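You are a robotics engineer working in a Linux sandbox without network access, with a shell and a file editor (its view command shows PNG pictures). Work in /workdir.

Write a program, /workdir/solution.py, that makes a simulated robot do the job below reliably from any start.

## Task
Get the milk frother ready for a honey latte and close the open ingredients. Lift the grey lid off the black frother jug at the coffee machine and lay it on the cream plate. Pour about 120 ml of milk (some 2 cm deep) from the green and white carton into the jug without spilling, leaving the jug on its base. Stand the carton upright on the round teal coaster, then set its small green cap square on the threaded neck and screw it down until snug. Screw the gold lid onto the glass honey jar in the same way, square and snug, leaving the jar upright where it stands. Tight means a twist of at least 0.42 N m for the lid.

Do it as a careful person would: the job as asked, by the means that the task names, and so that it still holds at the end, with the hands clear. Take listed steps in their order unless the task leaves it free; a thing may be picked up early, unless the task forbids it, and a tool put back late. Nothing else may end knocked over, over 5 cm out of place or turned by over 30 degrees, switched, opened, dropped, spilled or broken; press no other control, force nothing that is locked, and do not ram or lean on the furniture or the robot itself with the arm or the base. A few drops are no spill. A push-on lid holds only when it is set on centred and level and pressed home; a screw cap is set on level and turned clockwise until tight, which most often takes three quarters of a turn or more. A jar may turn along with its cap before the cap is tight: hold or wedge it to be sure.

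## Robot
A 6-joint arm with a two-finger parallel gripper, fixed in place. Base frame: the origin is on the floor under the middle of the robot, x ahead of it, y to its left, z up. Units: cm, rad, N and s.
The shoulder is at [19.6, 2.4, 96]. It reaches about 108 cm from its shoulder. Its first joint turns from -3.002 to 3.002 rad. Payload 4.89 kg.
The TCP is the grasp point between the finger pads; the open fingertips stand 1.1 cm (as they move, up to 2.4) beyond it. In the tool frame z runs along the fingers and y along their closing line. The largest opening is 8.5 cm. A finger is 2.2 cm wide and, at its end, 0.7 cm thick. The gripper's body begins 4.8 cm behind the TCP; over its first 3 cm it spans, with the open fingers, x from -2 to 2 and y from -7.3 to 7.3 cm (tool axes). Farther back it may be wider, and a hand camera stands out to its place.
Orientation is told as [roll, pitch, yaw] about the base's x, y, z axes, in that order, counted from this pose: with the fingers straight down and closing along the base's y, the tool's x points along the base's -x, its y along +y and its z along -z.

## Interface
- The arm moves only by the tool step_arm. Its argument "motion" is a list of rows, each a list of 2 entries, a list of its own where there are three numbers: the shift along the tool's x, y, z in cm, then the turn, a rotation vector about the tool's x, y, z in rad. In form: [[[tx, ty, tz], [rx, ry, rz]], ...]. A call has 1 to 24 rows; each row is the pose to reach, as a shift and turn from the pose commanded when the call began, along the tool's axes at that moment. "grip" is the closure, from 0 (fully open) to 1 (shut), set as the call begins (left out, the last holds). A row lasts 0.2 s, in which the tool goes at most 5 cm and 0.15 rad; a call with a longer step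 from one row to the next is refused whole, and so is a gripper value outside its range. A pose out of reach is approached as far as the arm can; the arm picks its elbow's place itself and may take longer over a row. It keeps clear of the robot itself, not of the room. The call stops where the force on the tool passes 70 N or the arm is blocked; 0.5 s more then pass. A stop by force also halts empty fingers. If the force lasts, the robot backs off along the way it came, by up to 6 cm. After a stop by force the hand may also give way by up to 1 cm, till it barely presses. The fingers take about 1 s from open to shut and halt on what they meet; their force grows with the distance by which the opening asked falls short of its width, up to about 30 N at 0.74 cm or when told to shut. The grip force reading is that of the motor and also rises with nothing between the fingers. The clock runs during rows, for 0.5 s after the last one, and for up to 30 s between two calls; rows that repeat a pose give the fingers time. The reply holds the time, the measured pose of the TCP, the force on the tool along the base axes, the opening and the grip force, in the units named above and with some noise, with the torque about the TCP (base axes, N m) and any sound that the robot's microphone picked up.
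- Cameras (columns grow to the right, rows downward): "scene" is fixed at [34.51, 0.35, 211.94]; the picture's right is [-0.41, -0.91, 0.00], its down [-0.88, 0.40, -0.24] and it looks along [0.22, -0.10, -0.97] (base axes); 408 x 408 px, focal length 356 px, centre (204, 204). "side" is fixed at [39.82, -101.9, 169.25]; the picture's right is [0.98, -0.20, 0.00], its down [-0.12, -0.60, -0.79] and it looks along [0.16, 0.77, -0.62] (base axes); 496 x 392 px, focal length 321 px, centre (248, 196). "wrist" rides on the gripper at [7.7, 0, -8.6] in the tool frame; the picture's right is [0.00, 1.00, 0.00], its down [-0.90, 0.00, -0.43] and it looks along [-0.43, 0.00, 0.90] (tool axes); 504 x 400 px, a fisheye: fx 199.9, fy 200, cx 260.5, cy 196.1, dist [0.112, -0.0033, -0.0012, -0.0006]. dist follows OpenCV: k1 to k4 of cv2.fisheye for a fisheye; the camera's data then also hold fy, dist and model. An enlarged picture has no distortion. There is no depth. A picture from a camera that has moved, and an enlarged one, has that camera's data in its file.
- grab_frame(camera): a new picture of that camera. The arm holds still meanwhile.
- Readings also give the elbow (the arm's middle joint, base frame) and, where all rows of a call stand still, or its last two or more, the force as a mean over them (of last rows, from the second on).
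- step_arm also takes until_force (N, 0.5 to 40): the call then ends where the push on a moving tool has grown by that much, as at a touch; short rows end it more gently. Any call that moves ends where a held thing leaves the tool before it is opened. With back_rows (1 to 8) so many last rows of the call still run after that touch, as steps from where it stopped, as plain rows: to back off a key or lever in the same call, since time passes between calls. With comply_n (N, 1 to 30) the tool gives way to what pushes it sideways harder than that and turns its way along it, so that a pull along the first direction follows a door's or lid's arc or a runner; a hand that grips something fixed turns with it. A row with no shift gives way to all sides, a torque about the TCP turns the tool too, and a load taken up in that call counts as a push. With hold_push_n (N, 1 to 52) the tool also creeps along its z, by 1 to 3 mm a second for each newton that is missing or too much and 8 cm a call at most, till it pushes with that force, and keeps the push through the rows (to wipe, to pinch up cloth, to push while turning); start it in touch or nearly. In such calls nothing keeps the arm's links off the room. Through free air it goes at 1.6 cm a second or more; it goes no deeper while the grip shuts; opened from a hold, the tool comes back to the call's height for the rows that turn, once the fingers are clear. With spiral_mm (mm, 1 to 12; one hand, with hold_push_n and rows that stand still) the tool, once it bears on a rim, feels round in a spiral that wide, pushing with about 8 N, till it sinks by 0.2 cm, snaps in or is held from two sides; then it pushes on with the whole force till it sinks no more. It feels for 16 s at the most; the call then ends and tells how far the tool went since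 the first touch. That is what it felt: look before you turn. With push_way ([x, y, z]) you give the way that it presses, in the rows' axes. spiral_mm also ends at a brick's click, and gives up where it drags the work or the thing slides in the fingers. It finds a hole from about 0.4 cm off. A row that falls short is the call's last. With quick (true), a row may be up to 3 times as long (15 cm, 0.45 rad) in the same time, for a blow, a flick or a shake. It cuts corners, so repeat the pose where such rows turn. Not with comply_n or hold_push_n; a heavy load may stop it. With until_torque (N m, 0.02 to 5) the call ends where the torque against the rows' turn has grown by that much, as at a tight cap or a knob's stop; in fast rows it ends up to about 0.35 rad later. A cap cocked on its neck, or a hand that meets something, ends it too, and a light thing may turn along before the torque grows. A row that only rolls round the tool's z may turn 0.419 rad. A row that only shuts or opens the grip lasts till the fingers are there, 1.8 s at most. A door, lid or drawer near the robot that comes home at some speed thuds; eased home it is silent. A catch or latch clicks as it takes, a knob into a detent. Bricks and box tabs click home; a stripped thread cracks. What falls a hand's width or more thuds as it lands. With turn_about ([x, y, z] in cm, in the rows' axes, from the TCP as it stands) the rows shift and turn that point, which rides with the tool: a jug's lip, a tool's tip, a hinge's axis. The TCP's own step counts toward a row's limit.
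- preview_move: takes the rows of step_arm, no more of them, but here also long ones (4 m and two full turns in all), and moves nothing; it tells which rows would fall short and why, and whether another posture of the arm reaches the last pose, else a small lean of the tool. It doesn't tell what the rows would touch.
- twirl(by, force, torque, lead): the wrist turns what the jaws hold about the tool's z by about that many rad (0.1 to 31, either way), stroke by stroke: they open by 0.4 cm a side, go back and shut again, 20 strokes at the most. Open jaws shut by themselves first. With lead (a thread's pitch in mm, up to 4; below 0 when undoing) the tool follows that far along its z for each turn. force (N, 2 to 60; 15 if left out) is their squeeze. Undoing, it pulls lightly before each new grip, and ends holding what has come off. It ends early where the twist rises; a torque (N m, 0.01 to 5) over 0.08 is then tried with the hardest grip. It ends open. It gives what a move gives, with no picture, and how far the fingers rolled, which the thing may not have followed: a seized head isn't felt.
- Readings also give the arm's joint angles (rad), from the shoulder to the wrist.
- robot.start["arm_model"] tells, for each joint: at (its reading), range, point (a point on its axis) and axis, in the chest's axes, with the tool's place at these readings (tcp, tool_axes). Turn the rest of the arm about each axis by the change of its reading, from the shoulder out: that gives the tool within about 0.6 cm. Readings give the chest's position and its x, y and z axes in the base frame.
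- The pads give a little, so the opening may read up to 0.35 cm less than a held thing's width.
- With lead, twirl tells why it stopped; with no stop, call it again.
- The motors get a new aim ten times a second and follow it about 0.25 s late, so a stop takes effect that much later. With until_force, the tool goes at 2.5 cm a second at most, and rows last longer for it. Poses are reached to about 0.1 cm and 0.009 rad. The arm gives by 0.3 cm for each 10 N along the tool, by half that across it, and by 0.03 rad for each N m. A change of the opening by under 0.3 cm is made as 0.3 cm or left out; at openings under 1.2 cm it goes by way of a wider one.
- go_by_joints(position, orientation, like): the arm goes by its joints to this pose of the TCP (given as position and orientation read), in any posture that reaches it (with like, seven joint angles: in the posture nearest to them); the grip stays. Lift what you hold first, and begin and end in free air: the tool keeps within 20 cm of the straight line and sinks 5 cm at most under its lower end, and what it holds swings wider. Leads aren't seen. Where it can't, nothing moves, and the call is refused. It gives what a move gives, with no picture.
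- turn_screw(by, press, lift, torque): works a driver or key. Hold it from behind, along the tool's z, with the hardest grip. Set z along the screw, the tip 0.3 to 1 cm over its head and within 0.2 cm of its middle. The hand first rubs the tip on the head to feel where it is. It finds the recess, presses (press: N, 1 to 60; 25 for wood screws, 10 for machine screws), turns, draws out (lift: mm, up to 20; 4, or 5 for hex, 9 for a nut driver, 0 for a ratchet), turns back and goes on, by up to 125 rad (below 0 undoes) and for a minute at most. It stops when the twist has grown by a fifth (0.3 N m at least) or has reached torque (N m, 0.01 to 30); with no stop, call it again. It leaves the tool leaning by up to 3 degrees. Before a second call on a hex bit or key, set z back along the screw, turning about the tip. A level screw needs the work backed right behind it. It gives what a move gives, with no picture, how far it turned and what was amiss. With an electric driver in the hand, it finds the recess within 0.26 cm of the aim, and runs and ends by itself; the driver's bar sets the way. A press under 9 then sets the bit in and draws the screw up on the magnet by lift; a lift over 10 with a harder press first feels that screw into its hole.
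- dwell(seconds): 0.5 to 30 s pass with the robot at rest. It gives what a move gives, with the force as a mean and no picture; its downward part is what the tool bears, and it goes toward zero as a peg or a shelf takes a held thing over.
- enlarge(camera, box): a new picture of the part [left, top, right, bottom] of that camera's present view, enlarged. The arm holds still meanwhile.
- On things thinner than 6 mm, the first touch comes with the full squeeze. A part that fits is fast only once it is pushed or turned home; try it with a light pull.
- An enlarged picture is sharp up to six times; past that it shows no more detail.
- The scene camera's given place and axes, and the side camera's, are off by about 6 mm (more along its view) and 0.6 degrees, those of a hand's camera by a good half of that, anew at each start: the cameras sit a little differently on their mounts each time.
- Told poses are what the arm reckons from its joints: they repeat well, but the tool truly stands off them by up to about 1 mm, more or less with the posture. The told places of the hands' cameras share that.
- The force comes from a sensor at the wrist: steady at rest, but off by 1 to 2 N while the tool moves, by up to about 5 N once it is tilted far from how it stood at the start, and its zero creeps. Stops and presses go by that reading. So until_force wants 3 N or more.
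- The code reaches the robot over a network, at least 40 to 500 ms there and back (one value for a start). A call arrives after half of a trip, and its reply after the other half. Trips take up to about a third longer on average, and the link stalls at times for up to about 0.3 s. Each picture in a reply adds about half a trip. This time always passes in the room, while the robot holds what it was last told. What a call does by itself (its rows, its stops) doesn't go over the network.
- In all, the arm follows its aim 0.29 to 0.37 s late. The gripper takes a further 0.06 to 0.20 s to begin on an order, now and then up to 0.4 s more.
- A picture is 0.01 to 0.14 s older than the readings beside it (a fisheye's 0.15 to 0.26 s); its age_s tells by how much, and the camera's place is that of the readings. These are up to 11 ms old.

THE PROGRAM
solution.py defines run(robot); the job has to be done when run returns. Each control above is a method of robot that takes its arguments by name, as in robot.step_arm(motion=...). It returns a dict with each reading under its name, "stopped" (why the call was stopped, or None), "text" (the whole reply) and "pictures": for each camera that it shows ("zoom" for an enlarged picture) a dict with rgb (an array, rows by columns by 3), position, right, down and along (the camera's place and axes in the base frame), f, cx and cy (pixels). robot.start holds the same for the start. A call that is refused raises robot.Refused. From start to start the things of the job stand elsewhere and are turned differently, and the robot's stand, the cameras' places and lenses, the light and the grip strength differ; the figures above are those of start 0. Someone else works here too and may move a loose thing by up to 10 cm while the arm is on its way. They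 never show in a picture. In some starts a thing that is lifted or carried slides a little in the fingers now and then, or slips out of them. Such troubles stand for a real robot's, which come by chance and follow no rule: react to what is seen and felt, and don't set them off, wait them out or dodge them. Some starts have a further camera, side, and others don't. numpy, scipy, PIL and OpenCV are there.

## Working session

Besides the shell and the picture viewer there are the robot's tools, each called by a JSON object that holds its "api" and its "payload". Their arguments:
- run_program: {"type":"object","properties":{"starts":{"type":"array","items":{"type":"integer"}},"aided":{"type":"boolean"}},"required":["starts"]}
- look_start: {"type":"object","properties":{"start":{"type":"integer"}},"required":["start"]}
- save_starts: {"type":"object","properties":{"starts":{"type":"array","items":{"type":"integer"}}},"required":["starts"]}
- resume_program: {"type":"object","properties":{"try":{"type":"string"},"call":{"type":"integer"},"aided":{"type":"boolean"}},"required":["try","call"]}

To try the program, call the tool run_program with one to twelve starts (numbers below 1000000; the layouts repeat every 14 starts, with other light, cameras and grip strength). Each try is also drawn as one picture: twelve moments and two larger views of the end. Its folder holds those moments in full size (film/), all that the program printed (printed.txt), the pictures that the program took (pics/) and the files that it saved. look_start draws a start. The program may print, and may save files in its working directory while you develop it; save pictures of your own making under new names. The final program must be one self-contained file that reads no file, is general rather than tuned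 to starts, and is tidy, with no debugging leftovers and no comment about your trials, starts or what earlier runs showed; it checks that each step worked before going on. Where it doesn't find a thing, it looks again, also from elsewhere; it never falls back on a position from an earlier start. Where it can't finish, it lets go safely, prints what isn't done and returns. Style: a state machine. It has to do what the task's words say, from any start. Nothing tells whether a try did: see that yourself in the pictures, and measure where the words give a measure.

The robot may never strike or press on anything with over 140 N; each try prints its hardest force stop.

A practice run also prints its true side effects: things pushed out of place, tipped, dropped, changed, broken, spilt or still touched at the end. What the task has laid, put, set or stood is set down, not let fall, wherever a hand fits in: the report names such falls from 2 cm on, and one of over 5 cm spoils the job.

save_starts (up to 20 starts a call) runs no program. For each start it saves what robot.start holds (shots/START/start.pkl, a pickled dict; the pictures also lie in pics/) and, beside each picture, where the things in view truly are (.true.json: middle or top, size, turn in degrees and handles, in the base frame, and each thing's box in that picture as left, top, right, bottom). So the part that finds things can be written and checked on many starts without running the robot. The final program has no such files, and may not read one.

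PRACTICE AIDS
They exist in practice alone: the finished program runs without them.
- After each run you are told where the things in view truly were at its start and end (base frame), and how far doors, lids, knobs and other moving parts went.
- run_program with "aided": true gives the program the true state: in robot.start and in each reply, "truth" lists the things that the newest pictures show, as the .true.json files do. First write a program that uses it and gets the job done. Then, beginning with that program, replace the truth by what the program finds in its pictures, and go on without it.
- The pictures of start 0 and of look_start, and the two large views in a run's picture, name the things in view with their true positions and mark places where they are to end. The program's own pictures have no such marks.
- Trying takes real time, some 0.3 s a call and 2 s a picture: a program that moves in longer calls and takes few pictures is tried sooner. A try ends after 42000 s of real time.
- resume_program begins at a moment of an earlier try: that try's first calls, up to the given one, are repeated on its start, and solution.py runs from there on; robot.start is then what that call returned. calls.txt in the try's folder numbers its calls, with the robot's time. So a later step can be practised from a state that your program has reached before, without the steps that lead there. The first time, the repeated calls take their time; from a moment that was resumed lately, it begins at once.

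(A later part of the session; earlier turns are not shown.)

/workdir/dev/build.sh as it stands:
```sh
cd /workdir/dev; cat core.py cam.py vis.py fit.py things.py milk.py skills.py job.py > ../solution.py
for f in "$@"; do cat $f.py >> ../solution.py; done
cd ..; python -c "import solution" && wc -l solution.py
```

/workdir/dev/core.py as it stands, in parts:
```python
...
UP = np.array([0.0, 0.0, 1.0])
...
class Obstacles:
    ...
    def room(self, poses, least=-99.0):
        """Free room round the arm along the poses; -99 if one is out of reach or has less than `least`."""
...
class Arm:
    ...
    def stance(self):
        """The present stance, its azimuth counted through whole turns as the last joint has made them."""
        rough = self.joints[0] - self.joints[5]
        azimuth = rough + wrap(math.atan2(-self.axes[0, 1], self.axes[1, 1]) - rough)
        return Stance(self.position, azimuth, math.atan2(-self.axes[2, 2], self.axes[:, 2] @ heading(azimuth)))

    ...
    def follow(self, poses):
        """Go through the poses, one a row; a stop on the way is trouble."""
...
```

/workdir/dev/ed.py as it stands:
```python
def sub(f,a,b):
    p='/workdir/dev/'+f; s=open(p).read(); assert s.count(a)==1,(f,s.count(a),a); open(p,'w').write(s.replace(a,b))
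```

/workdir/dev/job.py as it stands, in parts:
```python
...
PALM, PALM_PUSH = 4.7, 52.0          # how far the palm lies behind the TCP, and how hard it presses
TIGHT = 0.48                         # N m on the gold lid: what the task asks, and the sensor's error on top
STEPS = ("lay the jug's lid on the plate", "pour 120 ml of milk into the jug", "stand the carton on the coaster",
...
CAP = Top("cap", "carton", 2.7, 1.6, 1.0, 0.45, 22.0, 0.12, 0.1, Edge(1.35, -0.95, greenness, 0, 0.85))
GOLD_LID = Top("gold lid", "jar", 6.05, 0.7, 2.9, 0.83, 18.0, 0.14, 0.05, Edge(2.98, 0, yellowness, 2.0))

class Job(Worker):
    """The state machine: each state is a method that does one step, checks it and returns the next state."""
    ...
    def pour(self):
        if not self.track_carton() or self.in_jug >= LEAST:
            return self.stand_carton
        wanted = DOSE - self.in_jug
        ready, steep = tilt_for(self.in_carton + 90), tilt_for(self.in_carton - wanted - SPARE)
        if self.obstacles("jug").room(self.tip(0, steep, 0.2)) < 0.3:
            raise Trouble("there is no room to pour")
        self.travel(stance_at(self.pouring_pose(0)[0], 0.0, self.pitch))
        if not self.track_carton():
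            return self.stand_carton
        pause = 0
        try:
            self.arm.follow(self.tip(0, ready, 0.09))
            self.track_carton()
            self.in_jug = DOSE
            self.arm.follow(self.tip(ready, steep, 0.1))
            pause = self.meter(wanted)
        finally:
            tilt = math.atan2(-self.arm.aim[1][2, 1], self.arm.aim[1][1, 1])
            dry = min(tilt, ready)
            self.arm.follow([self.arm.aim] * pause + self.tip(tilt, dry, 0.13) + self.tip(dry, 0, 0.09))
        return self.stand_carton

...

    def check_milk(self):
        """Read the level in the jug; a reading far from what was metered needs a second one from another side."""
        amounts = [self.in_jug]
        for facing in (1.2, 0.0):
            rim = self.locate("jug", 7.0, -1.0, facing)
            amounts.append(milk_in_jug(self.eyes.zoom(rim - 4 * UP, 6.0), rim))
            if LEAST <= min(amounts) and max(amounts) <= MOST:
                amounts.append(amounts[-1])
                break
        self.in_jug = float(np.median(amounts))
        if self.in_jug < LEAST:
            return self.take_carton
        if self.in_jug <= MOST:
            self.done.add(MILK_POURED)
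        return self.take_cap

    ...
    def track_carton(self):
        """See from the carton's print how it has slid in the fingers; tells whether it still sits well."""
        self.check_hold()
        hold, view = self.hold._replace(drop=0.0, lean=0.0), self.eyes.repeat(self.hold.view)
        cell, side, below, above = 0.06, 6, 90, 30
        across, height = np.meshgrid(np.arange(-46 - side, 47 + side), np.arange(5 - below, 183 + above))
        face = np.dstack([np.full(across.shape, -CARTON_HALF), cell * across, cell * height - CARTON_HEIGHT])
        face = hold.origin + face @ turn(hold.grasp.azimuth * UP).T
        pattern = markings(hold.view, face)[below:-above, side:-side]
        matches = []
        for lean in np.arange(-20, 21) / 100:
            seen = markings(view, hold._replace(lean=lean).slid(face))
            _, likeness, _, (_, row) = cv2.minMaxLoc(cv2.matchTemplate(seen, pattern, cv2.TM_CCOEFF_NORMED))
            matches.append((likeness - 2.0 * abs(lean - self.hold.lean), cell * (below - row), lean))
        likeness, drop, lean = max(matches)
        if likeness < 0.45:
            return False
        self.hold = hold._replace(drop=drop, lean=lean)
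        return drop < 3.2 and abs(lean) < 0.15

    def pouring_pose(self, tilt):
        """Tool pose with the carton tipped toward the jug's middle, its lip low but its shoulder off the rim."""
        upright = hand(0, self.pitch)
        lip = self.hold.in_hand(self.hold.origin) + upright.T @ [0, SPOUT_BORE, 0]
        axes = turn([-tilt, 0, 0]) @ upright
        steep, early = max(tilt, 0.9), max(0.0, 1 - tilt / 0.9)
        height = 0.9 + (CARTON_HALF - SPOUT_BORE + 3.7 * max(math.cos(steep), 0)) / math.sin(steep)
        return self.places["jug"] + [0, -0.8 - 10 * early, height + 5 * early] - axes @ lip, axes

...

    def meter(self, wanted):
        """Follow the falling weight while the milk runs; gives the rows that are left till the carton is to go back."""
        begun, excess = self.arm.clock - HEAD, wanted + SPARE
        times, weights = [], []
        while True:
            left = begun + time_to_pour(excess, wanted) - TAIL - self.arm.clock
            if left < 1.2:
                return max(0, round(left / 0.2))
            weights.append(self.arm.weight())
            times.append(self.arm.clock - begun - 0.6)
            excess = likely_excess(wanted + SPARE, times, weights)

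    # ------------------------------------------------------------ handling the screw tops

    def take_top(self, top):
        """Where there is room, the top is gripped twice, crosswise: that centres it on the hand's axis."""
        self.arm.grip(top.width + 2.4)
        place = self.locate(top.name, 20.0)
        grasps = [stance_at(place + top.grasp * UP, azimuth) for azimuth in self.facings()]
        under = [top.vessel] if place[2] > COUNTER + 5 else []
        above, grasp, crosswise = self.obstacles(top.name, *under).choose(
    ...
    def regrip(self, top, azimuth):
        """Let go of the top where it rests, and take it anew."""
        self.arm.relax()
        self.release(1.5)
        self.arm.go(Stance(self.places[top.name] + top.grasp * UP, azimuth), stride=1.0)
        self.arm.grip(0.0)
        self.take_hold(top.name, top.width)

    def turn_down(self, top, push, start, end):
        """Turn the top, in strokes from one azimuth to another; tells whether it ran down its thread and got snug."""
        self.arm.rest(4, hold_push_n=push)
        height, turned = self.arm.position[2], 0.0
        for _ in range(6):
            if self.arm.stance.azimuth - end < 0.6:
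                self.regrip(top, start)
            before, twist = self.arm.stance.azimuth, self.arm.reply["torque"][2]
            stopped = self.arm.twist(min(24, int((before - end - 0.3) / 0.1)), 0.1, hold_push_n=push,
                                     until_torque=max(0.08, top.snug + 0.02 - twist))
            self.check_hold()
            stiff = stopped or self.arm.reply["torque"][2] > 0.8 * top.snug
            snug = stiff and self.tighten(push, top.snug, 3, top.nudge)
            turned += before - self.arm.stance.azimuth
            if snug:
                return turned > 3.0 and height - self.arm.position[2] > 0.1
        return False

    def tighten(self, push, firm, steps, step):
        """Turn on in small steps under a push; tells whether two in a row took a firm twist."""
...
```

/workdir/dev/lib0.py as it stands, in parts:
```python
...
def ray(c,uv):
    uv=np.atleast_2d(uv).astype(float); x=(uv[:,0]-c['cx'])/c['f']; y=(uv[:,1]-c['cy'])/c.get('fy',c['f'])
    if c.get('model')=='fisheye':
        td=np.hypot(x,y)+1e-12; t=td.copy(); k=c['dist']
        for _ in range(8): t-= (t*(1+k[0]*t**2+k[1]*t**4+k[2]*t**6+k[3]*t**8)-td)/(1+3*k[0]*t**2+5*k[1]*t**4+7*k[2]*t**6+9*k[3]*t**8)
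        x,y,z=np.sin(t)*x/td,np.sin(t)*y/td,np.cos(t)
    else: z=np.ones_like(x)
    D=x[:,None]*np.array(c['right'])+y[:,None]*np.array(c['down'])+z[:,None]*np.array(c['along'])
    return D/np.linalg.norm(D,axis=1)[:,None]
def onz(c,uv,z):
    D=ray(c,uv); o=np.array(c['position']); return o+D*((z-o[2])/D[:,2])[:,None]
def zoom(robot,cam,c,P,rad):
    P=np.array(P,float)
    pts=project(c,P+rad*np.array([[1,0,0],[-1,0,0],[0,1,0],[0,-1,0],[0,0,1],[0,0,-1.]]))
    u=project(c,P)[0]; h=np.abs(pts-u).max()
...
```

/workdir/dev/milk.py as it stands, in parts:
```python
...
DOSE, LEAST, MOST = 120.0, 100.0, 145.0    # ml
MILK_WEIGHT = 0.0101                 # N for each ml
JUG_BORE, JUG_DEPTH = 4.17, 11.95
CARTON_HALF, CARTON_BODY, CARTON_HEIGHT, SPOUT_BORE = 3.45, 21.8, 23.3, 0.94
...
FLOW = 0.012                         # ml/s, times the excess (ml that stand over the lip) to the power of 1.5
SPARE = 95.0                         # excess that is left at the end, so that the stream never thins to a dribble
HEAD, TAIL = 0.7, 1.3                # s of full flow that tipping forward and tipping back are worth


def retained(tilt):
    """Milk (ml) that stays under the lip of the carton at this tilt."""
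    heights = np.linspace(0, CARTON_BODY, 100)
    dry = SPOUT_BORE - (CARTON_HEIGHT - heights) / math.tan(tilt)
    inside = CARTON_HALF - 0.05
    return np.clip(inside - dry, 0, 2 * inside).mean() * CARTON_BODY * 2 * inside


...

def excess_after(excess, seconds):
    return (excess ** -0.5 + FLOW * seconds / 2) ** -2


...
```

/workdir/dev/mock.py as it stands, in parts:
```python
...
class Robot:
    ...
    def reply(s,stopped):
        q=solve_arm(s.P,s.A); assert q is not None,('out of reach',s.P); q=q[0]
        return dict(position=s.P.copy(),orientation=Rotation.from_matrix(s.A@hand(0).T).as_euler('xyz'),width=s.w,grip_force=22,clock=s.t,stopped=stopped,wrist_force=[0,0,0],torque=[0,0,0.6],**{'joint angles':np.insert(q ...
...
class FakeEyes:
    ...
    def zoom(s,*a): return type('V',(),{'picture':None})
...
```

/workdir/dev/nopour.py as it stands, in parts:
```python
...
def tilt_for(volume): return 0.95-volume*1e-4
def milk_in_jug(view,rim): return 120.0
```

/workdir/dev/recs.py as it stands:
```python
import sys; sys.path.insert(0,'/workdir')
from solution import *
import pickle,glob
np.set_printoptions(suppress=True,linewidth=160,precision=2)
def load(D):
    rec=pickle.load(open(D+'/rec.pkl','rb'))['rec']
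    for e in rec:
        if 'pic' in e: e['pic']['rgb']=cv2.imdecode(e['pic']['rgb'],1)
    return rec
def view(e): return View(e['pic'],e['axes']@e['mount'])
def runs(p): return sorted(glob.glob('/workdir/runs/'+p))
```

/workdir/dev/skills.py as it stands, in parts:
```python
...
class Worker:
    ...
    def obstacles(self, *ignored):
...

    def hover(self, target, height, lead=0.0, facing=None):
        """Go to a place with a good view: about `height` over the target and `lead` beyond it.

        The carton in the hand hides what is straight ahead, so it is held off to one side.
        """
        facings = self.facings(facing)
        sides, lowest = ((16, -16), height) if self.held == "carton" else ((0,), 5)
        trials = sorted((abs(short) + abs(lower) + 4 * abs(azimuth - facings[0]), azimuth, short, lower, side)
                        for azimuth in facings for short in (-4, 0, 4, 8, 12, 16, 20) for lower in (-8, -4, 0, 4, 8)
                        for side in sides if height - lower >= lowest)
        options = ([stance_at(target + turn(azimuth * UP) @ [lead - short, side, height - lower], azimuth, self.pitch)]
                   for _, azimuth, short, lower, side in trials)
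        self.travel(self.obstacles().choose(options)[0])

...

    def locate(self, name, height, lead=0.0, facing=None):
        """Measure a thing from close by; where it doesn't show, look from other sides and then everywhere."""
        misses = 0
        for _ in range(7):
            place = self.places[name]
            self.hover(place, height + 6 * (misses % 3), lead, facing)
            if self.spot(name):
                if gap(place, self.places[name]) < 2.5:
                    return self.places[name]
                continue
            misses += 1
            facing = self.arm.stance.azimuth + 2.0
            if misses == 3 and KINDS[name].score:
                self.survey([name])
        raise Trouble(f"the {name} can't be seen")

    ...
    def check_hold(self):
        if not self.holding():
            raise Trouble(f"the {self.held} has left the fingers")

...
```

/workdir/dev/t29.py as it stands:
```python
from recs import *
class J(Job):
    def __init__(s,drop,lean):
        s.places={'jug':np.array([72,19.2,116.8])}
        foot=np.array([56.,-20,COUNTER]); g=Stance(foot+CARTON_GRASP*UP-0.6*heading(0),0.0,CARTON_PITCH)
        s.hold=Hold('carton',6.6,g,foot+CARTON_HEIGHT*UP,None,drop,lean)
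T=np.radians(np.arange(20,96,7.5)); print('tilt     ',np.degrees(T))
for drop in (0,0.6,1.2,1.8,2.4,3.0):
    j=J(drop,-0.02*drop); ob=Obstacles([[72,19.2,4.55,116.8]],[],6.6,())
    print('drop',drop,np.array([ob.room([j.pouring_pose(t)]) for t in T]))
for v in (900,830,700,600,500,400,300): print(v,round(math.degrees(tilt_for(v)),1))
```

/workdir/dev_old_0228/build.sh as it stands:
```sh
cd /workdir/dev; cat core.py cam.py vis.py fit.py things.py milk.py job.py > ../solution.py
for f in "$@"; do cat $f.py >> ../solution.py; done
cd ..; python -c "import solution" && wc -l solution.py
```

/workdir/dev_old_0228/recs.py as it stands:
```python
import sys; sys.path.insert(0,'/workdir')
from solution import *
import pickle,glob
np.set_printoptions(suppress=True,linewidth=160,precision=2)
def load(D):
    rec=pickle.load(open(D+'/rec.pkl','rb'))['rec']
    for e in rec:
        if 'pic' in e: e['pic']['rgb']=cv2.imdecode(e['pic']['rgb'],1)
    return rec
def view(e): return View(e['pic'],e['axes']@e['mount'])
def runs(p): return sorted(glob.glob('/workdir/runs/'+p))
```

View /workdir/dev/m.png

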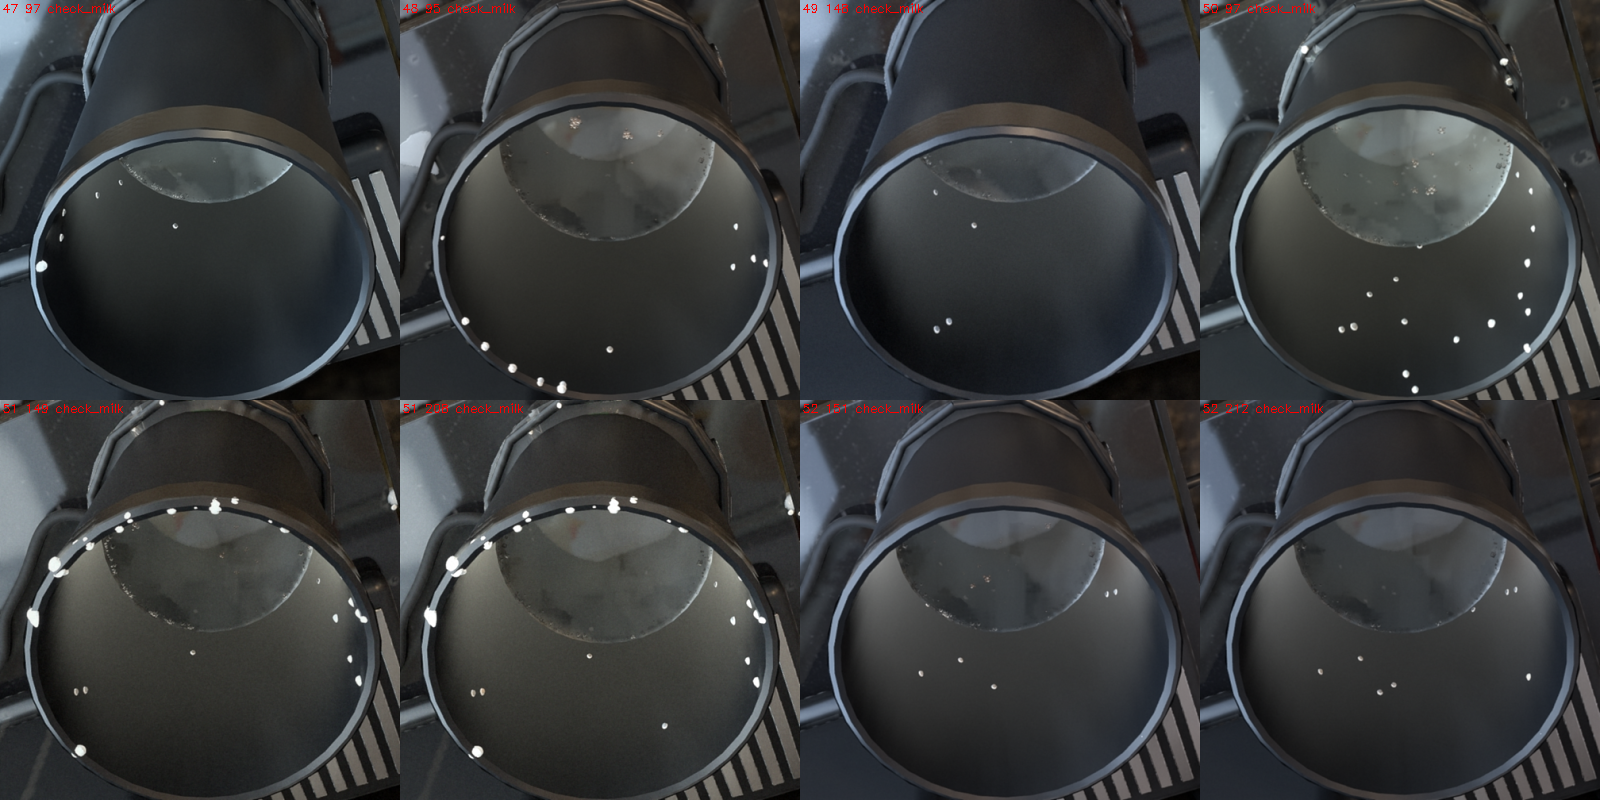

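```bash
cd /workdir/dev; mkdir -p ../dev_old_0550; cp core.py cam.py vis.py fit.py things.py milk.py skills.py job.py ../dev_old_0550/; python - <<'EOF'
from ed import sub
# ---- milk model
s=open('milk.py').read()
a=s.index('def excess_after'); b=s.index('def milk_in_jug')
s=s[:a]+'''class Stream:
    """The milk that leaves the carton, worked out for a range of fillings; the falling weight tells the right one."""

    def __init__(self, filling):
        self.fillings = filling + np.arange(-90.0, 91.0)
        self.doubts = ((self.fillings - filling) / 28.0) ** 2
        self.poured = np.zeros(len(self.fillings))
        self.totals = []             # for each weighing at the present tilt: ml weighed plus ml poured
        self.kept, self.clock = math.inf, 0.0

    @property
    def misfits(self):
        return self.doubts + (len(self.totals) * np.var(self.totals, axis=0) / 3.0 ** 2 if self.totals else 0.0)

    @property
    def filling(self):
        return self.fillings[self.misfits.argmin()]

    @property
    def volume(self):
        return self.poured[self.misfits.argmin()]

    def run_until(self, clock):
        excess = np.maximum(self.fillings - self.poured - self.kept, 1e-9)
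        self.poured += excess - (excess ** -0.5 + FLOW * (clock - self.clock) / 2) ** -2
        self.clock = clock

    def tip(self, tilt, clock):
        """The sensor's error changes with each move, so the weighings begin anew."""
        self.run_until(clock)
        self.doubts, self.totals, self.kept = self.misfits, [], retained(tilt)

    def weigh(self, weight, clock):
        self.run_until(clock)
        self.totals.append(weight / MILK_WEIGHT + self.poured)

    def time_of(self, volume):
        """When this much will have been poured."""
        now, then = np.maximum(self.filling - self.kept - np.array([self.volume, volume]), 25.0)
        return self.clock + 2 * (then ** -0.5 - now ** -0.5) / FLOW


'''+s[b:]
open('milk.py','w').write(s)
sub('milk.py','JUG_BORE, JUG_DEPTH = 4.17, 11.95','JUG_BORE, JUG_DEPTH = 4.17, 12.15')
sub('milk.py','SPARE = 95.0 ','SPARE = 70.0 ')
sub('milk.py','''HEAD, TAIL = 0.7, 1.3                # s of full flow that tipping forward and tipping back are worth
''','''HEAD, TAIL = 0.45, 0.8               # s of full flow before tipping forward is told done, and after ordering it back
''')
# ---- pour
sub('job.py','''        wanted = DOSE - self.in_jug
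        ready, steep = tilt_for(self.in_carton + 90), tilt_for(self.in_carton - wanted - SPARE)
        if self.obstacles("jug").room(self.tip(0, steep, 0.2)) < 0.3:
''','''        wanted, stream = DOSE - self.in_jug, Stream(self.in_carton)
        ready, steep = tilt_for(self.in_carton + 90), tilt_for(self.in_carton - wanted - SPARE)
        if self.obstacles("jug").room(self.tip(0, steep, 0.2)) < 0.3:
''')
sub('job.py','''            self.track_carton()
            self.in_jug = DOSE
            self.arm.follow(self.tip(ready, steep, 0.1))
            pause = self.meter(wanted)
        finally:
''','''            self.track_carton()
            pause = self.meter(stream, ready, wanted)
        finally:
            stream.run_until(self.arm.clock + 0.2 * pause + TAIL)
            self.in_jug += stream.volume
''')
s=open('job.py').read()
a=s.index('    def meter(self'); b=s.index('    # ------------------------------------------------------------ handling the screw tops')
s=s[:a]+'''    def meter(self, stream, tilt, wanted):
        """Tip the carton for a steady stream and follow its weight; gives the rows left till it is to go back."""
        while True:
            steep = tilt_for(stream.filling - wanted - SPARE)
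            if steep > tilt + 0.012:
                self.arm.follow(self.tip(tilt, steep, 0.1))
                stream.tip(steep, self.arm.clock - HEAD)
                tilt = steep
            left = stream.time_of(wanted) - TAIL - self.arm.clock
            if left < 1.3:
                return max(0, round(left / 0.2))
            weight = self.arm.weight()
            stream.weigh(weight, self.arm.clock - 0.7)

'''+s[b:]
a=s.index('    def check_milk(self'); b=s.index('        if self.in_jug < LEAST:\n            return self.take_carton')
s=s[:a]+'''    def check_milk(self):
        """Read the level with the jug to the camera's left and to its right, so that the camera's errors cancel."""
        if self.in_jug:
            levels = []
            for facing, side in ((-0.75, -11.0), (2.4, 11.0)):
                rim = self.locate("jug", 7.0, 7.7, facing, side)
                levels.append(milk_in_jug(self.eyes.zoom(rim - 4 * UP, 6.0), rim))
            self.in_jug = float(np.median([np.mean(levels), self.in_jug, self.in_jug - 0]))
'''+s[b:]
open('job.py','w').write(s)
sub('job.py','float(np.median([np.mean(levels), self.in_jug, self.in_jug - 0]))','np.mean(levels) if np.ptp(levels) < 50 else np.median(levels + [self.in_jug])')
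sub('job.py','''        steep, early = max(tilt, 0.9), max(0.0, 1 - tilt / 0.9)
''','''        steep, early = max(tilt, 0.9), max(0.0, 1 - tilt / 1.2)
''')
sub('job.py','[0, -0.8 - 10 * early, height + 5 * early]','[0, -0.8 - 13 * early, height + 6.5 * early]')
sub('job.py','return drop < 3.2 and','return drop < 2.4 and')
# ---- hover with a side
sub('skills.py','''    def hover(self, target, height, lead=0.0, facing=None):
        """Go to a place with a good view: about `height` over the target and `lead` beyond it.

        The carton in the hand hides what is straight ahead, so it is held off to one side.
        """
        facings = self.facings(facing)
        sides, lowest = ((16, -16), height) if self.held == "carton" else ((0,), 5)
''','''    def hover(self, target, height, lead=0.0, facing=None, left=0.0):
        """Go to a place with a good view: about `height` over the target, `lead` beyond it and `left` of it.

        The carton in the hand hides what is straight ahead, so it is held off to one side.
        """
        facings = self.facings(facing)
        sides, lowest = ((16, -16), height) if self.held == "carton" else ((left,), 5)
''')
sub('skills.py','def locate(self, name, height, lead=0.0, facing=None):','def locate(self, name, height, lead=0.0, facing=None, left=0.0):')
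sub('skills.py','self.hover(place, height + 6 * (misses % 3), lead, facing)','self.hover(place, height + 6 * (misses % 3), lead, facing, left)')
# ---- screwing
sub('job.py','''        for _ in range(6):
            if self.arm.stance.azimuth - end < 0.6:
                self.regrip(top, start)
            before, twist = self.arm.stance.azimuth, self.arm.reply["torque"][2]
            stopped = self.arm.twist(min(24, int((before - end - 0.3) / 0.1)), 0.1, hold_push_n=push,
                                     until_torque=max(0.08, top.snug + 0.02 - twist))
            self.check_hold()
            stiff = stopped or self.arm.reply["torque"][2] > 0.8 * top.snug
            snug = stiff and self.tighten(push, top.snug, 3, top.nudge)
''','''        for _ in range(8):
            if self.arm.stance.azimuth - end < 0.8:
                self.regrip(top, start)
            before, twist = self.arm.stance.azimuth, self.arm.reply["torque"][2]
            count = min(24, round(min(before - end - 0.5, FREE_TURN - turned) / 0.1))
            stiff = count < 1 or self.arm.twist(count, 0.1, hold_push_n=push,
                                                until_torque=max(0.08, top.snug + 0.02 - twist))
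            self.check_hold()
            snug = stiff and self.tighten(push, top.snug, 5, top.nudge)
''')
sub('job.py','''TIGHT = 0.48 ''','''FREE_TURN = 4.2                      # a top may be turned this far before it nears its seat
TIGHT = 0.48 ''')
sub('job.py','0.83, 18.0, 0.14, 0.05,','0.83, 18.0, 0.14, 0.06,')
EOF
echo 'Job.meter=lambda self,stream,tilt,wanted: (setattr(self,"in_jug",120.0),0)[1]
def tilt_for(volume): return 0.95-volume*1e-4
def milk_in_jug(view,rim): return 120.0' > nopour.py
sh build.sh; python t29.py; cat mock.py
```

```text
1511 solution.py
tilt      [20.  27.5 35.  42.5 50.  57.5 65.  72.5 80.  87.5 95. ]
drop 0 [4.01 3.91 3.86 3.77 3.6  3.35 3.02 3.2  3.38 3.25 3.37]
drop 0.6 [3.93 3.69 3.53 3.36 3.15 2.86 2.47 2.64 3.23 3.03 3.1 ]
drop 1.2 [3.91 3.54 3.25 2.98 2.7  2.35 1.93 2.08 2.77 2.86 2.86]
drop 1.8 [3.97 3.45 3.03 2.66 2.3  1.85 1.4  1.51 2.18 2.72 2.66]
drop 2.4 [4.09 3.43 2.89 2.4  1.95 1.36 0.87 0.95 1.6  2.14 2.5 ]
drop 3.0 [4.26 3.49 2.82 2.22 1.68 0.9  0.34 0.4  1.02 1.55 1.99]
900 66.5
830 73.7
700 79.7
600 82.7
500 85.8
400 88.9
300 92.0
# kinematic mock: checks that planning works for all layouts, yaws and displaced things
import sys,time,pickle,io,contextlib; sys.path.insert(0,'/workdir')
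import solution as S
from solution import *
L=pickle.load(open('/workdir/dev/layouts.pkl','rb'))
class Refused(Exception): pass
class Robot:
    Refused=Refused
    def __init__(s):
        s.P=np.array([26.05,-36.98,137.78]); s.A=hand(0); s.w=OPEN; s.t=0; s.start=s.reply(None); s.q6=-1.4; s.want=None
    def reply(s,stopped):
        q=solve_arm(s.P,s.A); assert q is not None,('out of reach',s.P); q=q[0]
        return dict(position=s.P.copy(),orientation=Rotation.from_matrix(s.A@hand(0).T).as_euler('xyz'),width=s.w,grip_force=22,clock=s.t,stopped=stopped,wrist_force=[0,0,0],torque=[0,0,0.6],**{'joint angles':np.insert(q,2,0),'mean force':[0,0,0]})
    def step_arm(s,motion,grip=None,**k):
        assert 1<=len(motion)<=24,len(motion); P,A=s.P,s.A; lp,lA=P,A
        for t,r in motion:
            p,a=P+A@t,A@turn(r)
            assert np.linalg.norm(p-lp)<5 and Rotation.from_matrix(lA.T@a).magnitude()<0.15,('step',np.linalg.norm(p-lp),Rotation.from_matrix(lA.T@a).magnitude()); lp,lA=p,a
            q=solve_arm(p,a); assert q is not None,('reach',p)
            if np.any(q[0]<JOINT_LOW-.04) or np.any(q[0]>JOINT_HIGH+.06): print('   joint limit',np.round(q[0],2),JOB.state)
            if JOB.free and JOB.state not in('pour',):
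                r=JOB.obstacles().room([(p,a)]); JOB.least=min(JOB.least,r) if r>-90 else JOB.least
        s.P,s.A=lp,lA; s.t+=0.2*len(motion)+0.8
        if 'hold_push_n' in k: s.P=P
        if grip is not None: s.w=OPEN*(1-grip)
        return s.reply(None)
class FakeEyes:
    def __init__(s,arm): pass
    def view(s,*a): return None
    def zoom(s,*a): return type('V',(),{'picture':None})
    def calibrate(s,shots,neck,e): return neck
S.Eyes=FakeEyes; S.GIVE=0
S.face_contrast=lambda *a: 9; S.milk_in_jug=lambda *a:120.; S.square_yaw=lambda *a: JOB.yaw
S.fit_outline=lambda v,g,*a: Fit(g,1,0)
class M(Job):
    free=False; least=99; state=''
    def travel(s,goal):
        s.free=True
        try: Job.travel(s,goal)
        finally: s.free=False
    def search(s,name,views): return s.true[name].copy()
    def spot(s,name): return True
    def confirm(s,name): return s.places[name]
    def take_hold(s,name,width): s.arm.robot.w=s.arm.opening=width; s.hold=Hold(name,width,s.arm.stance,s.places[name].copy(),None)
    def holding(s): return True
    def squeeze_carton(s): pass
    def track_carton(s): s.in_carton=s.fill; s.hold=s.hold._replace(drop=s.drop,lean=-0.03*s.drop); return True
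    def track_top(s,t): pass
    def meter(s,w): return 3
    def descend(s,st): s.arm.go(st)
    def set_down(s,place,az):
        s.arm.go(s.hold.stance_for(place,az)); s.release(); s.back_off()
    def set_on(s,top,rim,az): s.arm.go(s.hold.stance_for(rim-top.entry*UP,az))
    def turn_down(s,top,push,start,end):
        if start-end<5: s.notes.append('short stroke '+top.name)
        s.arm.go(s.arm.stance._replace(azimuth=max(end,start-4.7))); return True
    def tighten_gold_lid(s):
        feel=s.arm.feel; s.arm.feel=lambda sh,*a:(feel(sh*.6,*a),True)[1]; return Job.tighten_gold_lid(s)
def trial(k,seed,moved):
    global JOB
    rng=np.random.default_rng(seed); l=L[k]; JOB=j=M(Robot()); j.notes=[]
    j.true={n:at(l[m],KINDS[n].floor+KINDS[n].depth) for n,m in {'carton':'carton','jar':'jar','gold lid':'gold','cap':'cap','plate':'plate','coaster':'coaster','jug lid':'jug'}.items()}
    j.yaw=math.radians(l['yaw'])%(math.pi/2); j.fill=rng.uniform(600,840); j.drop=rng.choice([0,0,1.5,3]); what=''
    if moved:
        for _ in range(99):
            n=rng.choice(LOOSE); p=j.true[n]+rng.uniform(4,10)*heading(rng.uniform(0,6.3))
            if all(gap(p,q)>KINDS[n].radius+KINDS[m].radius+2 for m,q in j.true.items() if m!=n) and p[0]>j.true['jug lid'][0]-38+KINDS[n].radius and p[1]<j.true['jug lid'][1]-8-KINDS[n].radius and p[1]>-68 and p[0]<j.true['jug lid'][0]+30-KINDS[n].radius: j.true[n]=p; what='%s>%.0f,%.0f'%(n,*p[:2]); break
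        j.yaw=rng.uniform(0,math.pi/2)
    out=io.StringIO(); t=time.time()
    with contextlib.redirect_stdout(out):
        try: j.run()
        except AssertionError as e: print('ASSERT',e)
    lines=list(dict.fromkeys(out.getvalue().splitlines()))
    if not moved or lines[:-1] or 'Done' not in lines[-1] or j.notes or j.least<0.3: print(k,seed,what,'t %.0f cpu %.1f least %.1f'%(j.arm.clock,time.time()-t,j.least),j.notes,' | '.join(x[:60] for x in lines[:3]),flush=True)
if __name__=='__main__':
    for seed in range(int(sys.argv[1]),int(sys.argv[2])):
        for k in sorted(L): trial(k,seed*100+k,seed>0)
```

```bash
cd /workdir/dev; sed -i 's/    def meter(s,w): return 3/    def meter(s,st,t,w): s.arm.follow(s.tip(t,tilt_for(s.in_carton-230),0.1)); s.in_jug=120.; return 6/; s/rng.choice(\[0,0,1.5,3\])/rng.choice([0,0,1.5,2.4])/' mock.py; nproc; time python mock.py 0 1; (python mock.py 1 4 & python mock.py 4 7 & wait)
```

```text
2
0 0  t 279 cpu 1.5 least 2.0 [] Done, with 120 ml in the jug.
1 1  t 274 cpu 1.6 least 2.0 [] Done, with 120 ml in the jug.
2 2  t 277 cpu 1.6 least 2.0 [] Done, with 120 ml in the jug.
3 3  t 273 cpu 1.7 least 2.0 [] Done, with 120 ml in the jug.
4 4  t 274 cpu 1.5 least 2.0 [] Done, with 120 ml in the jug.
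5 5  t 271 cpu 1.6 least 2.0 [] Done, with 120 ml in the jug.
6 6  t 279 cpu 1.6 least 2.0 [] Done, with 120 ml in the jug.
7 7  t 273 cpu 1.6 least 1.9 [] Done, with 120 ml in the jug.
8 8  t 279 cpu 1.5 least 2.0 [] Done, with 120 ml in the jug.
9 9  t 266 cpu 1.6 least 2.0 [] Done, with 120 ml in the jug.
10 10  t 279 cpu 1.7 least 2.0 [] Done, with 120 ml in the jug.
11 11  t 281 cpu 1.6 least 2.0 [] Done, with 120 ml in the jug.
12 12  t 280 cpu 1.5 least 2.0 [] Done, with 120 ml in the jug.
13 13  t 287 cpu 1.6 least 2.0 [] Done, with 120 ml in the jug.
11 411 cap>50,-35 t 166 cpu 1.3 least 2.5 [] take_cap: there is no room for the hand | Not done: screw the cap onto the carton; screw the gold lid 
5 205 jar>69,10 t 275 cpu 1.6 least 2.0 ['short stroke gold lid'] Done, with 120 ml in the jug.
8 508 jar>79,3 t 275 cpu 1.5 least 2.0 ['short stroke gold lid'] Done, with 120 ml in the jug.
9 509 jar>66,7 t 267 cpu 1.7 least 1.2 ['short stroke gold lid'] Done, with 120 ml in the jug.
9 309 jar>68,3 t 265 cpu 1.7 least 2.0 ['short stroke gold lid'] Done, with 120 ml in the jug.
real	0m22.322s
user	0m22.481s
sys	0m0.032s
```

```bash
cd /workdir/dev; cat > t31.py <<'EOF'
# offline test of Job.meter against a simple true flow
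from recs import *
rng=np.random.default_rng(0)
class A:
    def __init__(s,V,k,lat): s.V=V; s.V0=V; s.k=k; s.lat=lat; s.clock=100.; s.kept=1e9; s.off=0; s.minq=99; s.n=0; s.tips=0
    def adv(s,dt):
        for _ in range(20):
            q=s.k*max(s.V-s.kept,0)**1.5; s.V-=q*dt/20
        s.clock+=dt; s.q=q
    def follow(s,t):
        s.adv(s.lat+0.2*t[2]+0.5-HEAD); s.kept=retained(t[1]); s.adv(HEAD); s.off=rng.normal()*15; s.tips+=1
    def weight(s):
        s.adv(s.lat*(1+0.3*rng.random())+0.2); w=(s.V+s.off+rng.normal()*3)*MILK_WEIGHT; s.adv(0.7); s.n+=1; s.minq=min(s.minq,s.q); return w
class J(Job):
    def __init__(s): pass
    def tip(s,a,b,sw): return a,b,math.ceil(abs(b-a)/sw)
for kk in (1,1.3,0.8):
    res=[]
    for i in range(300):
        V=rng.uniform(620,840); j=J(); j.arm=a=A(V,FLOW*kk,rng.uniform(.04,.5)); est=V+rng.normal()*28; st=Stream(est)
        p=j.meter(st,tilt_for(est+90),120); a.adv(a.lat+0.2*p+0.45); res.append((a.V0-a.V,a.clock-100,a.n,a.q,a.tips))
    r=np.array(res); print(kk,'mean',r.mean(0),'sd',r.std(0),'min',r.min(0),'max',r.max(0))
EOF
python t31.py
```

```text
1 mean [119.5    8.35   4.58   8.79   1.32] sd [8.69 1.87 1.37 2.8  0.49] min [94.3   4.33  2.    4.39  1.  ] max [145.86  12.78   9.    18.38   3.  ]
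1.3 mean [122.46   7.28   3.77  10.14   1.16] sd [9.63 2.08 1.4  4.05 0.38] min [96.63  4.06  2.    3.42  1.  ] max [154.54  12.96   8.    22.34   3.  ]
0.8 mean [117.23   9.31   5.14   8.12   1.61] sd [9.67 1.53 1.16 1.92 0.56] min [82.65  4.57  2.    4.89  1.  ] max [155.19  13.37   9.    20.84   3.  ]
```

```bash
cd /workdir/dev; cat >> t31.py <<'EOF'
print()
def meter2(s,stream,tilt,wanted,first,thin,spare):
    while True:
        rest=stream.filling-stream.volume
        if rest-stream.kept<thin and wanted-stream.volume>10:
            steep=tilt_for(rest-min(first,wanted-stream.volume+spare))
            s.arm.follow(s.tip(tilt,steep,0.1)); stream.tip(steep,s.arm.clock-HEAD); tilt=steep
        left=stream.time_of(wanted)-TAIL-s.arm.clock
        if left<1.3: return max(0,round(left/0.2))
        w=s.arm.weight(); stream.weigh(w,s.arm.clock-0.7)
for first,thin,spare in ((170,60,65),(160,70,65),(150,75,70),(135,75,70),(150,90,70),(175,55,55),(120,70,70)):
  for kk in (1,1.3):
    res=[]
    for i in range(250):
        V=rng.uniform(620,840); j=J(); j.arm=a=A(V,FLOW*kk,rng.uniform(.04,.5)); est=V+rng.normal()*28; st=Stream(est)
        p=meter2(j,st,tilt_for(est+90),120,first,thin,spare); a.adv(a.lat+0.2*p+0.45); res.append((a.V0-a.V,a.clock-100,a.n,a.minq,a.tips))
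    r=np.array(res); print(first,thin,spare,kk,'mean',r.mean(0),'sd',r.std(0)[:1],'min',r.min(0)[[0,3]],'max',r.max(0)[:2])
EOF
python t31.py | tail -14
```

```text
170 60 65 1 mean [120.02  10.92   6.57   6.98   1.46] sd [5.75] min [106.28   4.  ] max [150.05  15.37]
170 60 65 1.3 mean [122.52   9.66   5.63   8.19   1.3 ] sd [7.1] min [99.5  3.6] max [147.88  15.37]
160 70 65 1 mean [119.32  11.25   6.66   6.72   1.74] sd [6.19] min [98.8   4.05] max [138.34  14.83]
160 70 65 1.3 mean [121.75  10.09   5.79   7.54   1.54] sd [6.61] min [100.93   4.2 ] max [144.82  14.54]
150 75 70 1 mean [119.57  11.1    6.42   6.9    1.86] sd [7.32] min [97.26  4.4 ] max [138.6   14.32]
150 75 70 1.3 mean [121.21  10.33   5.95   7.16   1.69] sd [6.96] min [106.72   3.86] max [146.09  15.02]
135 75 70 1 mean [120.22  12.19   7.1    6.32   2.22] sd [8.23] min [93.62  2.94] max [158.97  16.4 ]
135 75 70 1.3 mean [121.79  11.36   6.47   6.23   1.97] sd [7.11] min [101.54   4.05] max [142.04  16.53]
150 90 70 1 mean [120.78  10.76   5.8    8.22   2.52] sd [7.87] min [99.39  4.  ] max [141.47  14.81]
150 90 70 1.3 mean [121.59  10.01   5.38   8.18   2.23] sd [8.21] min [102.48   3.23] max [150.27  14.84]
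175 55 55 1 mean [119.25  10.86   6.7    7.52   1.34] sd [5.86] min [96.27  3.53] max [143.06  16.98]
175 55 55 1.3 mean [121.78   9.43   5.65   8.66   1.2 ] sd [6.87] min [99.16  3.11] max [146.1   16.13]
120 70 70 1 mean [119.42  13.58   8.1    5.57   2.5 ] sd [8.08] min [88.86  2.64] max [144.89  18.54]
120 70 70 1.3 mean [122.61  13.09   7.75   5.27   2.34] sd [7.11] min [106.87   1.75] max [147.04  17.64]
```

```bash
cd /workdir/dev; sed -i 's/^SPARE = 70.0 /SPARE = 60.0 /' milk.py; sh build.sh; python t31.py | head -3
sed -n '/def pour(self)/,/def stand_carton/p;/def check_milk/,/take_cap$/p' job.py; sh build.sh debug
```

```text
1511 solution.py
1 mean [119.45   9.41   5.56   7.34   1.32] sd [8.53 2.4  1.89 2.91 0.49] min [86.31  4.61  2.    2.88  1.  ] max [150.64  16.53  11.    18.03   3.  ]
1.3 mean [123.44   8.31   4.63   8.25   1.11] sd [9.09 2.51 1.96 3.81 0.33] min [94.53  4.37  2.    2.26  1.  ] max [162.51  14.81  10.    20.45   3.  ]
0.8 mean [118.48  10.28   6.     6.79   1.49] sd [7.53 1.77 1.48 1.74 0.52] min [94.16  5.66  3.    3.39  1.  ] max [143.11  16.1   11.    14.32   3.  ]
    def pour(self):
        if not self.track_carton() or self.in_jug >= LEAST:
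            return self.stand_carton
        wanted, stream = DOSE - self.in_jug, Stream(self.in_carton)
        ready, steep = tilt_for(self.in_carton + 90), tilt_for(self.in_carton - wanted - SPARE)
        if self.obstacles("jug").room(self.tip(0, steep, 0.2)) < 0.3:
            raise Trouble("there is no room to pour")
        self.travel(stance_at(self.pouring_pose(0)[0], 0.0, self.pitch))
        if not self.track_carton():
            return self.stand_carton
        pause = 0
        try:
            self.arm.follow(self.tip(0, ready, 0.09))
            self.track_carton()
            pause = self.meter(stream, ready, wanted)
        finally:
            stream.run_until(self.arm.clock + 0.2 * pause + TAIL)
            self.in_jug += stream.volume
            tilt = math.atan2(-self.arm.aim[1][2, 1], self.arm.aim[1][1, 1])
            dry = min(tilt, ready)
            self.arm.follow([self.arm.aim] * pause + self.tip(tilt, dry, 0.13) + self.tip(dry, 0, 0.09))
        return self.stand_carton

    def stand_carton(self):
    def check_milk(self):
        """Read the level with the jug to the camera's left and to its right, so that the camera's errors cancel."""
        if self.in_jug:
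            levels = []
            for facing, side in ((-0.75, -11.0), (2.4, 11.0)):
                rim = self.locate("jug", 7.0, 7.7, facing, side)
                levels.append(milk_in_jug(self.eyes.zoom(rim - 4 * UP, 6.0), rim))
            self.in_jug = np.mean(levels) if np.ptp(levels) < 50 else np.median(levels + [self.in_jug])
        if self.in_jug < LEAST:
            return self.take_carton
        if self.in_jug <= MOST:
            self.done.add(MILK_POURED)
        return self.take_cap
1570 solution.py
```

```bash
cd /workdir/dev; python - <<'EOF'
from ed import sub
sub('job.py','''            steep = tilt_for(stream.filling - wanted - SPARE)
            if steep > tilt + 0.012:
                self.arm.follow''','''            if stream.excess < SPARE and stream.volume < wanted - 12:
                steep = tilt_for(stream.filling - wanted - SPARE)
                self.arm.follow''')
sub('milk.py','''    def run_until(self''','''    @property
    def excess(self):
        return self.filling - self.volume - self.kept

    def run_until(self''')
sub('milk.py','''        now, then = np.maximum(self.filling - self.kept - np.array([self.volume, volume]), 25.0)
''','''        now, then = np.maximum([self.excess, self.excess + self.volume - volume], 25.0)
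''')
EOF
sed -i '/^print()/,$d' t31.py; for s in 70 64 60; do sed -i "s/^SPARE = ...0 /SPARE = $s.0 /" milk.py; sh build.sh; python t31.py; done; sed -i "s/^SPARE = ...0 /SPARE = 62.0 /" milk.py; sh build.sh debug
```

```text
1515 solution.py
1 mean [119.9    8.77   4.99   8.71   1.28] sd [7.1  2.27 1.8  2.75 0.45] min [98.84  4.49  2.    4.38  1.  ] max [145.65  13.46   9.    17.89   2.  ]
1.3 mean [123.01   7.47   3.98  10.     1.15] sd [8.59 2.25 1.65 3.87 0.35] min [96.63  3.98  2.    3.42  1.  ] max [156.57  13.26   8.    22.75   2.  ]
0.8 mean [118.55   9.88   5.81   8.11   1.45] sd [5.85 2.08 1.51 2.15 0.5 ] min [103.48   4.64   2.     5.04   1.  ] max [135.91  13.9    9.    19.92   2.  ]
1515 solution.py
1 mean [119.54   9.34   5.52   7.81   1.28] sd [6.59 2.41 1.94 2.68 0.45] min [96.84  3.93  2.    3.97  1.  ] max [145.06  14.18  10.    22.8    2.  ]
1.3 mean [123.2    8.01   4.47   9.24   1.18] sd [8.74 2.66 2.02 3.82 0.38] min [102.06   4.34   2.     3.26   1.  ] max [164.18  15.01  10.    21.53   2.  ]
0.8 mean [118.26  10.49   6.36   7.36   1.41] sd [6.03 2.35 1.75 2.16 0.49] min [100.83   4.57   2.     4.19   1.  ] max [137.58  14.53  10.    20.34   2.  ]
1515 solution.py
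1 mean [119.58  10.03   6.05   7.16   1.29] sd [6.02 2.8  2.14 2.5  0.46] min [102.91   4.63   2.     3.38   1.  ] max [146.78  15.7   11.    19.36   2.  ]
1.3 mean [122.26   8.36   4.69   8.55   1.14] sd [7.83 2.82 2.14 3.75 0.35] min [101.58   4.28   2.     2.43   1.  ] max [151.7   15.57  11.    21.2    2.  ]
0.8 mean [118.49  11.22   6.89   6.68   1.42] sd [5.52 2.53 1.86 2.05 0.49] min [99.87  5.1   3.    3.8   1.  ] max [134.9   16.09  11.    16.94   2.  ]
1574 solution.py
```

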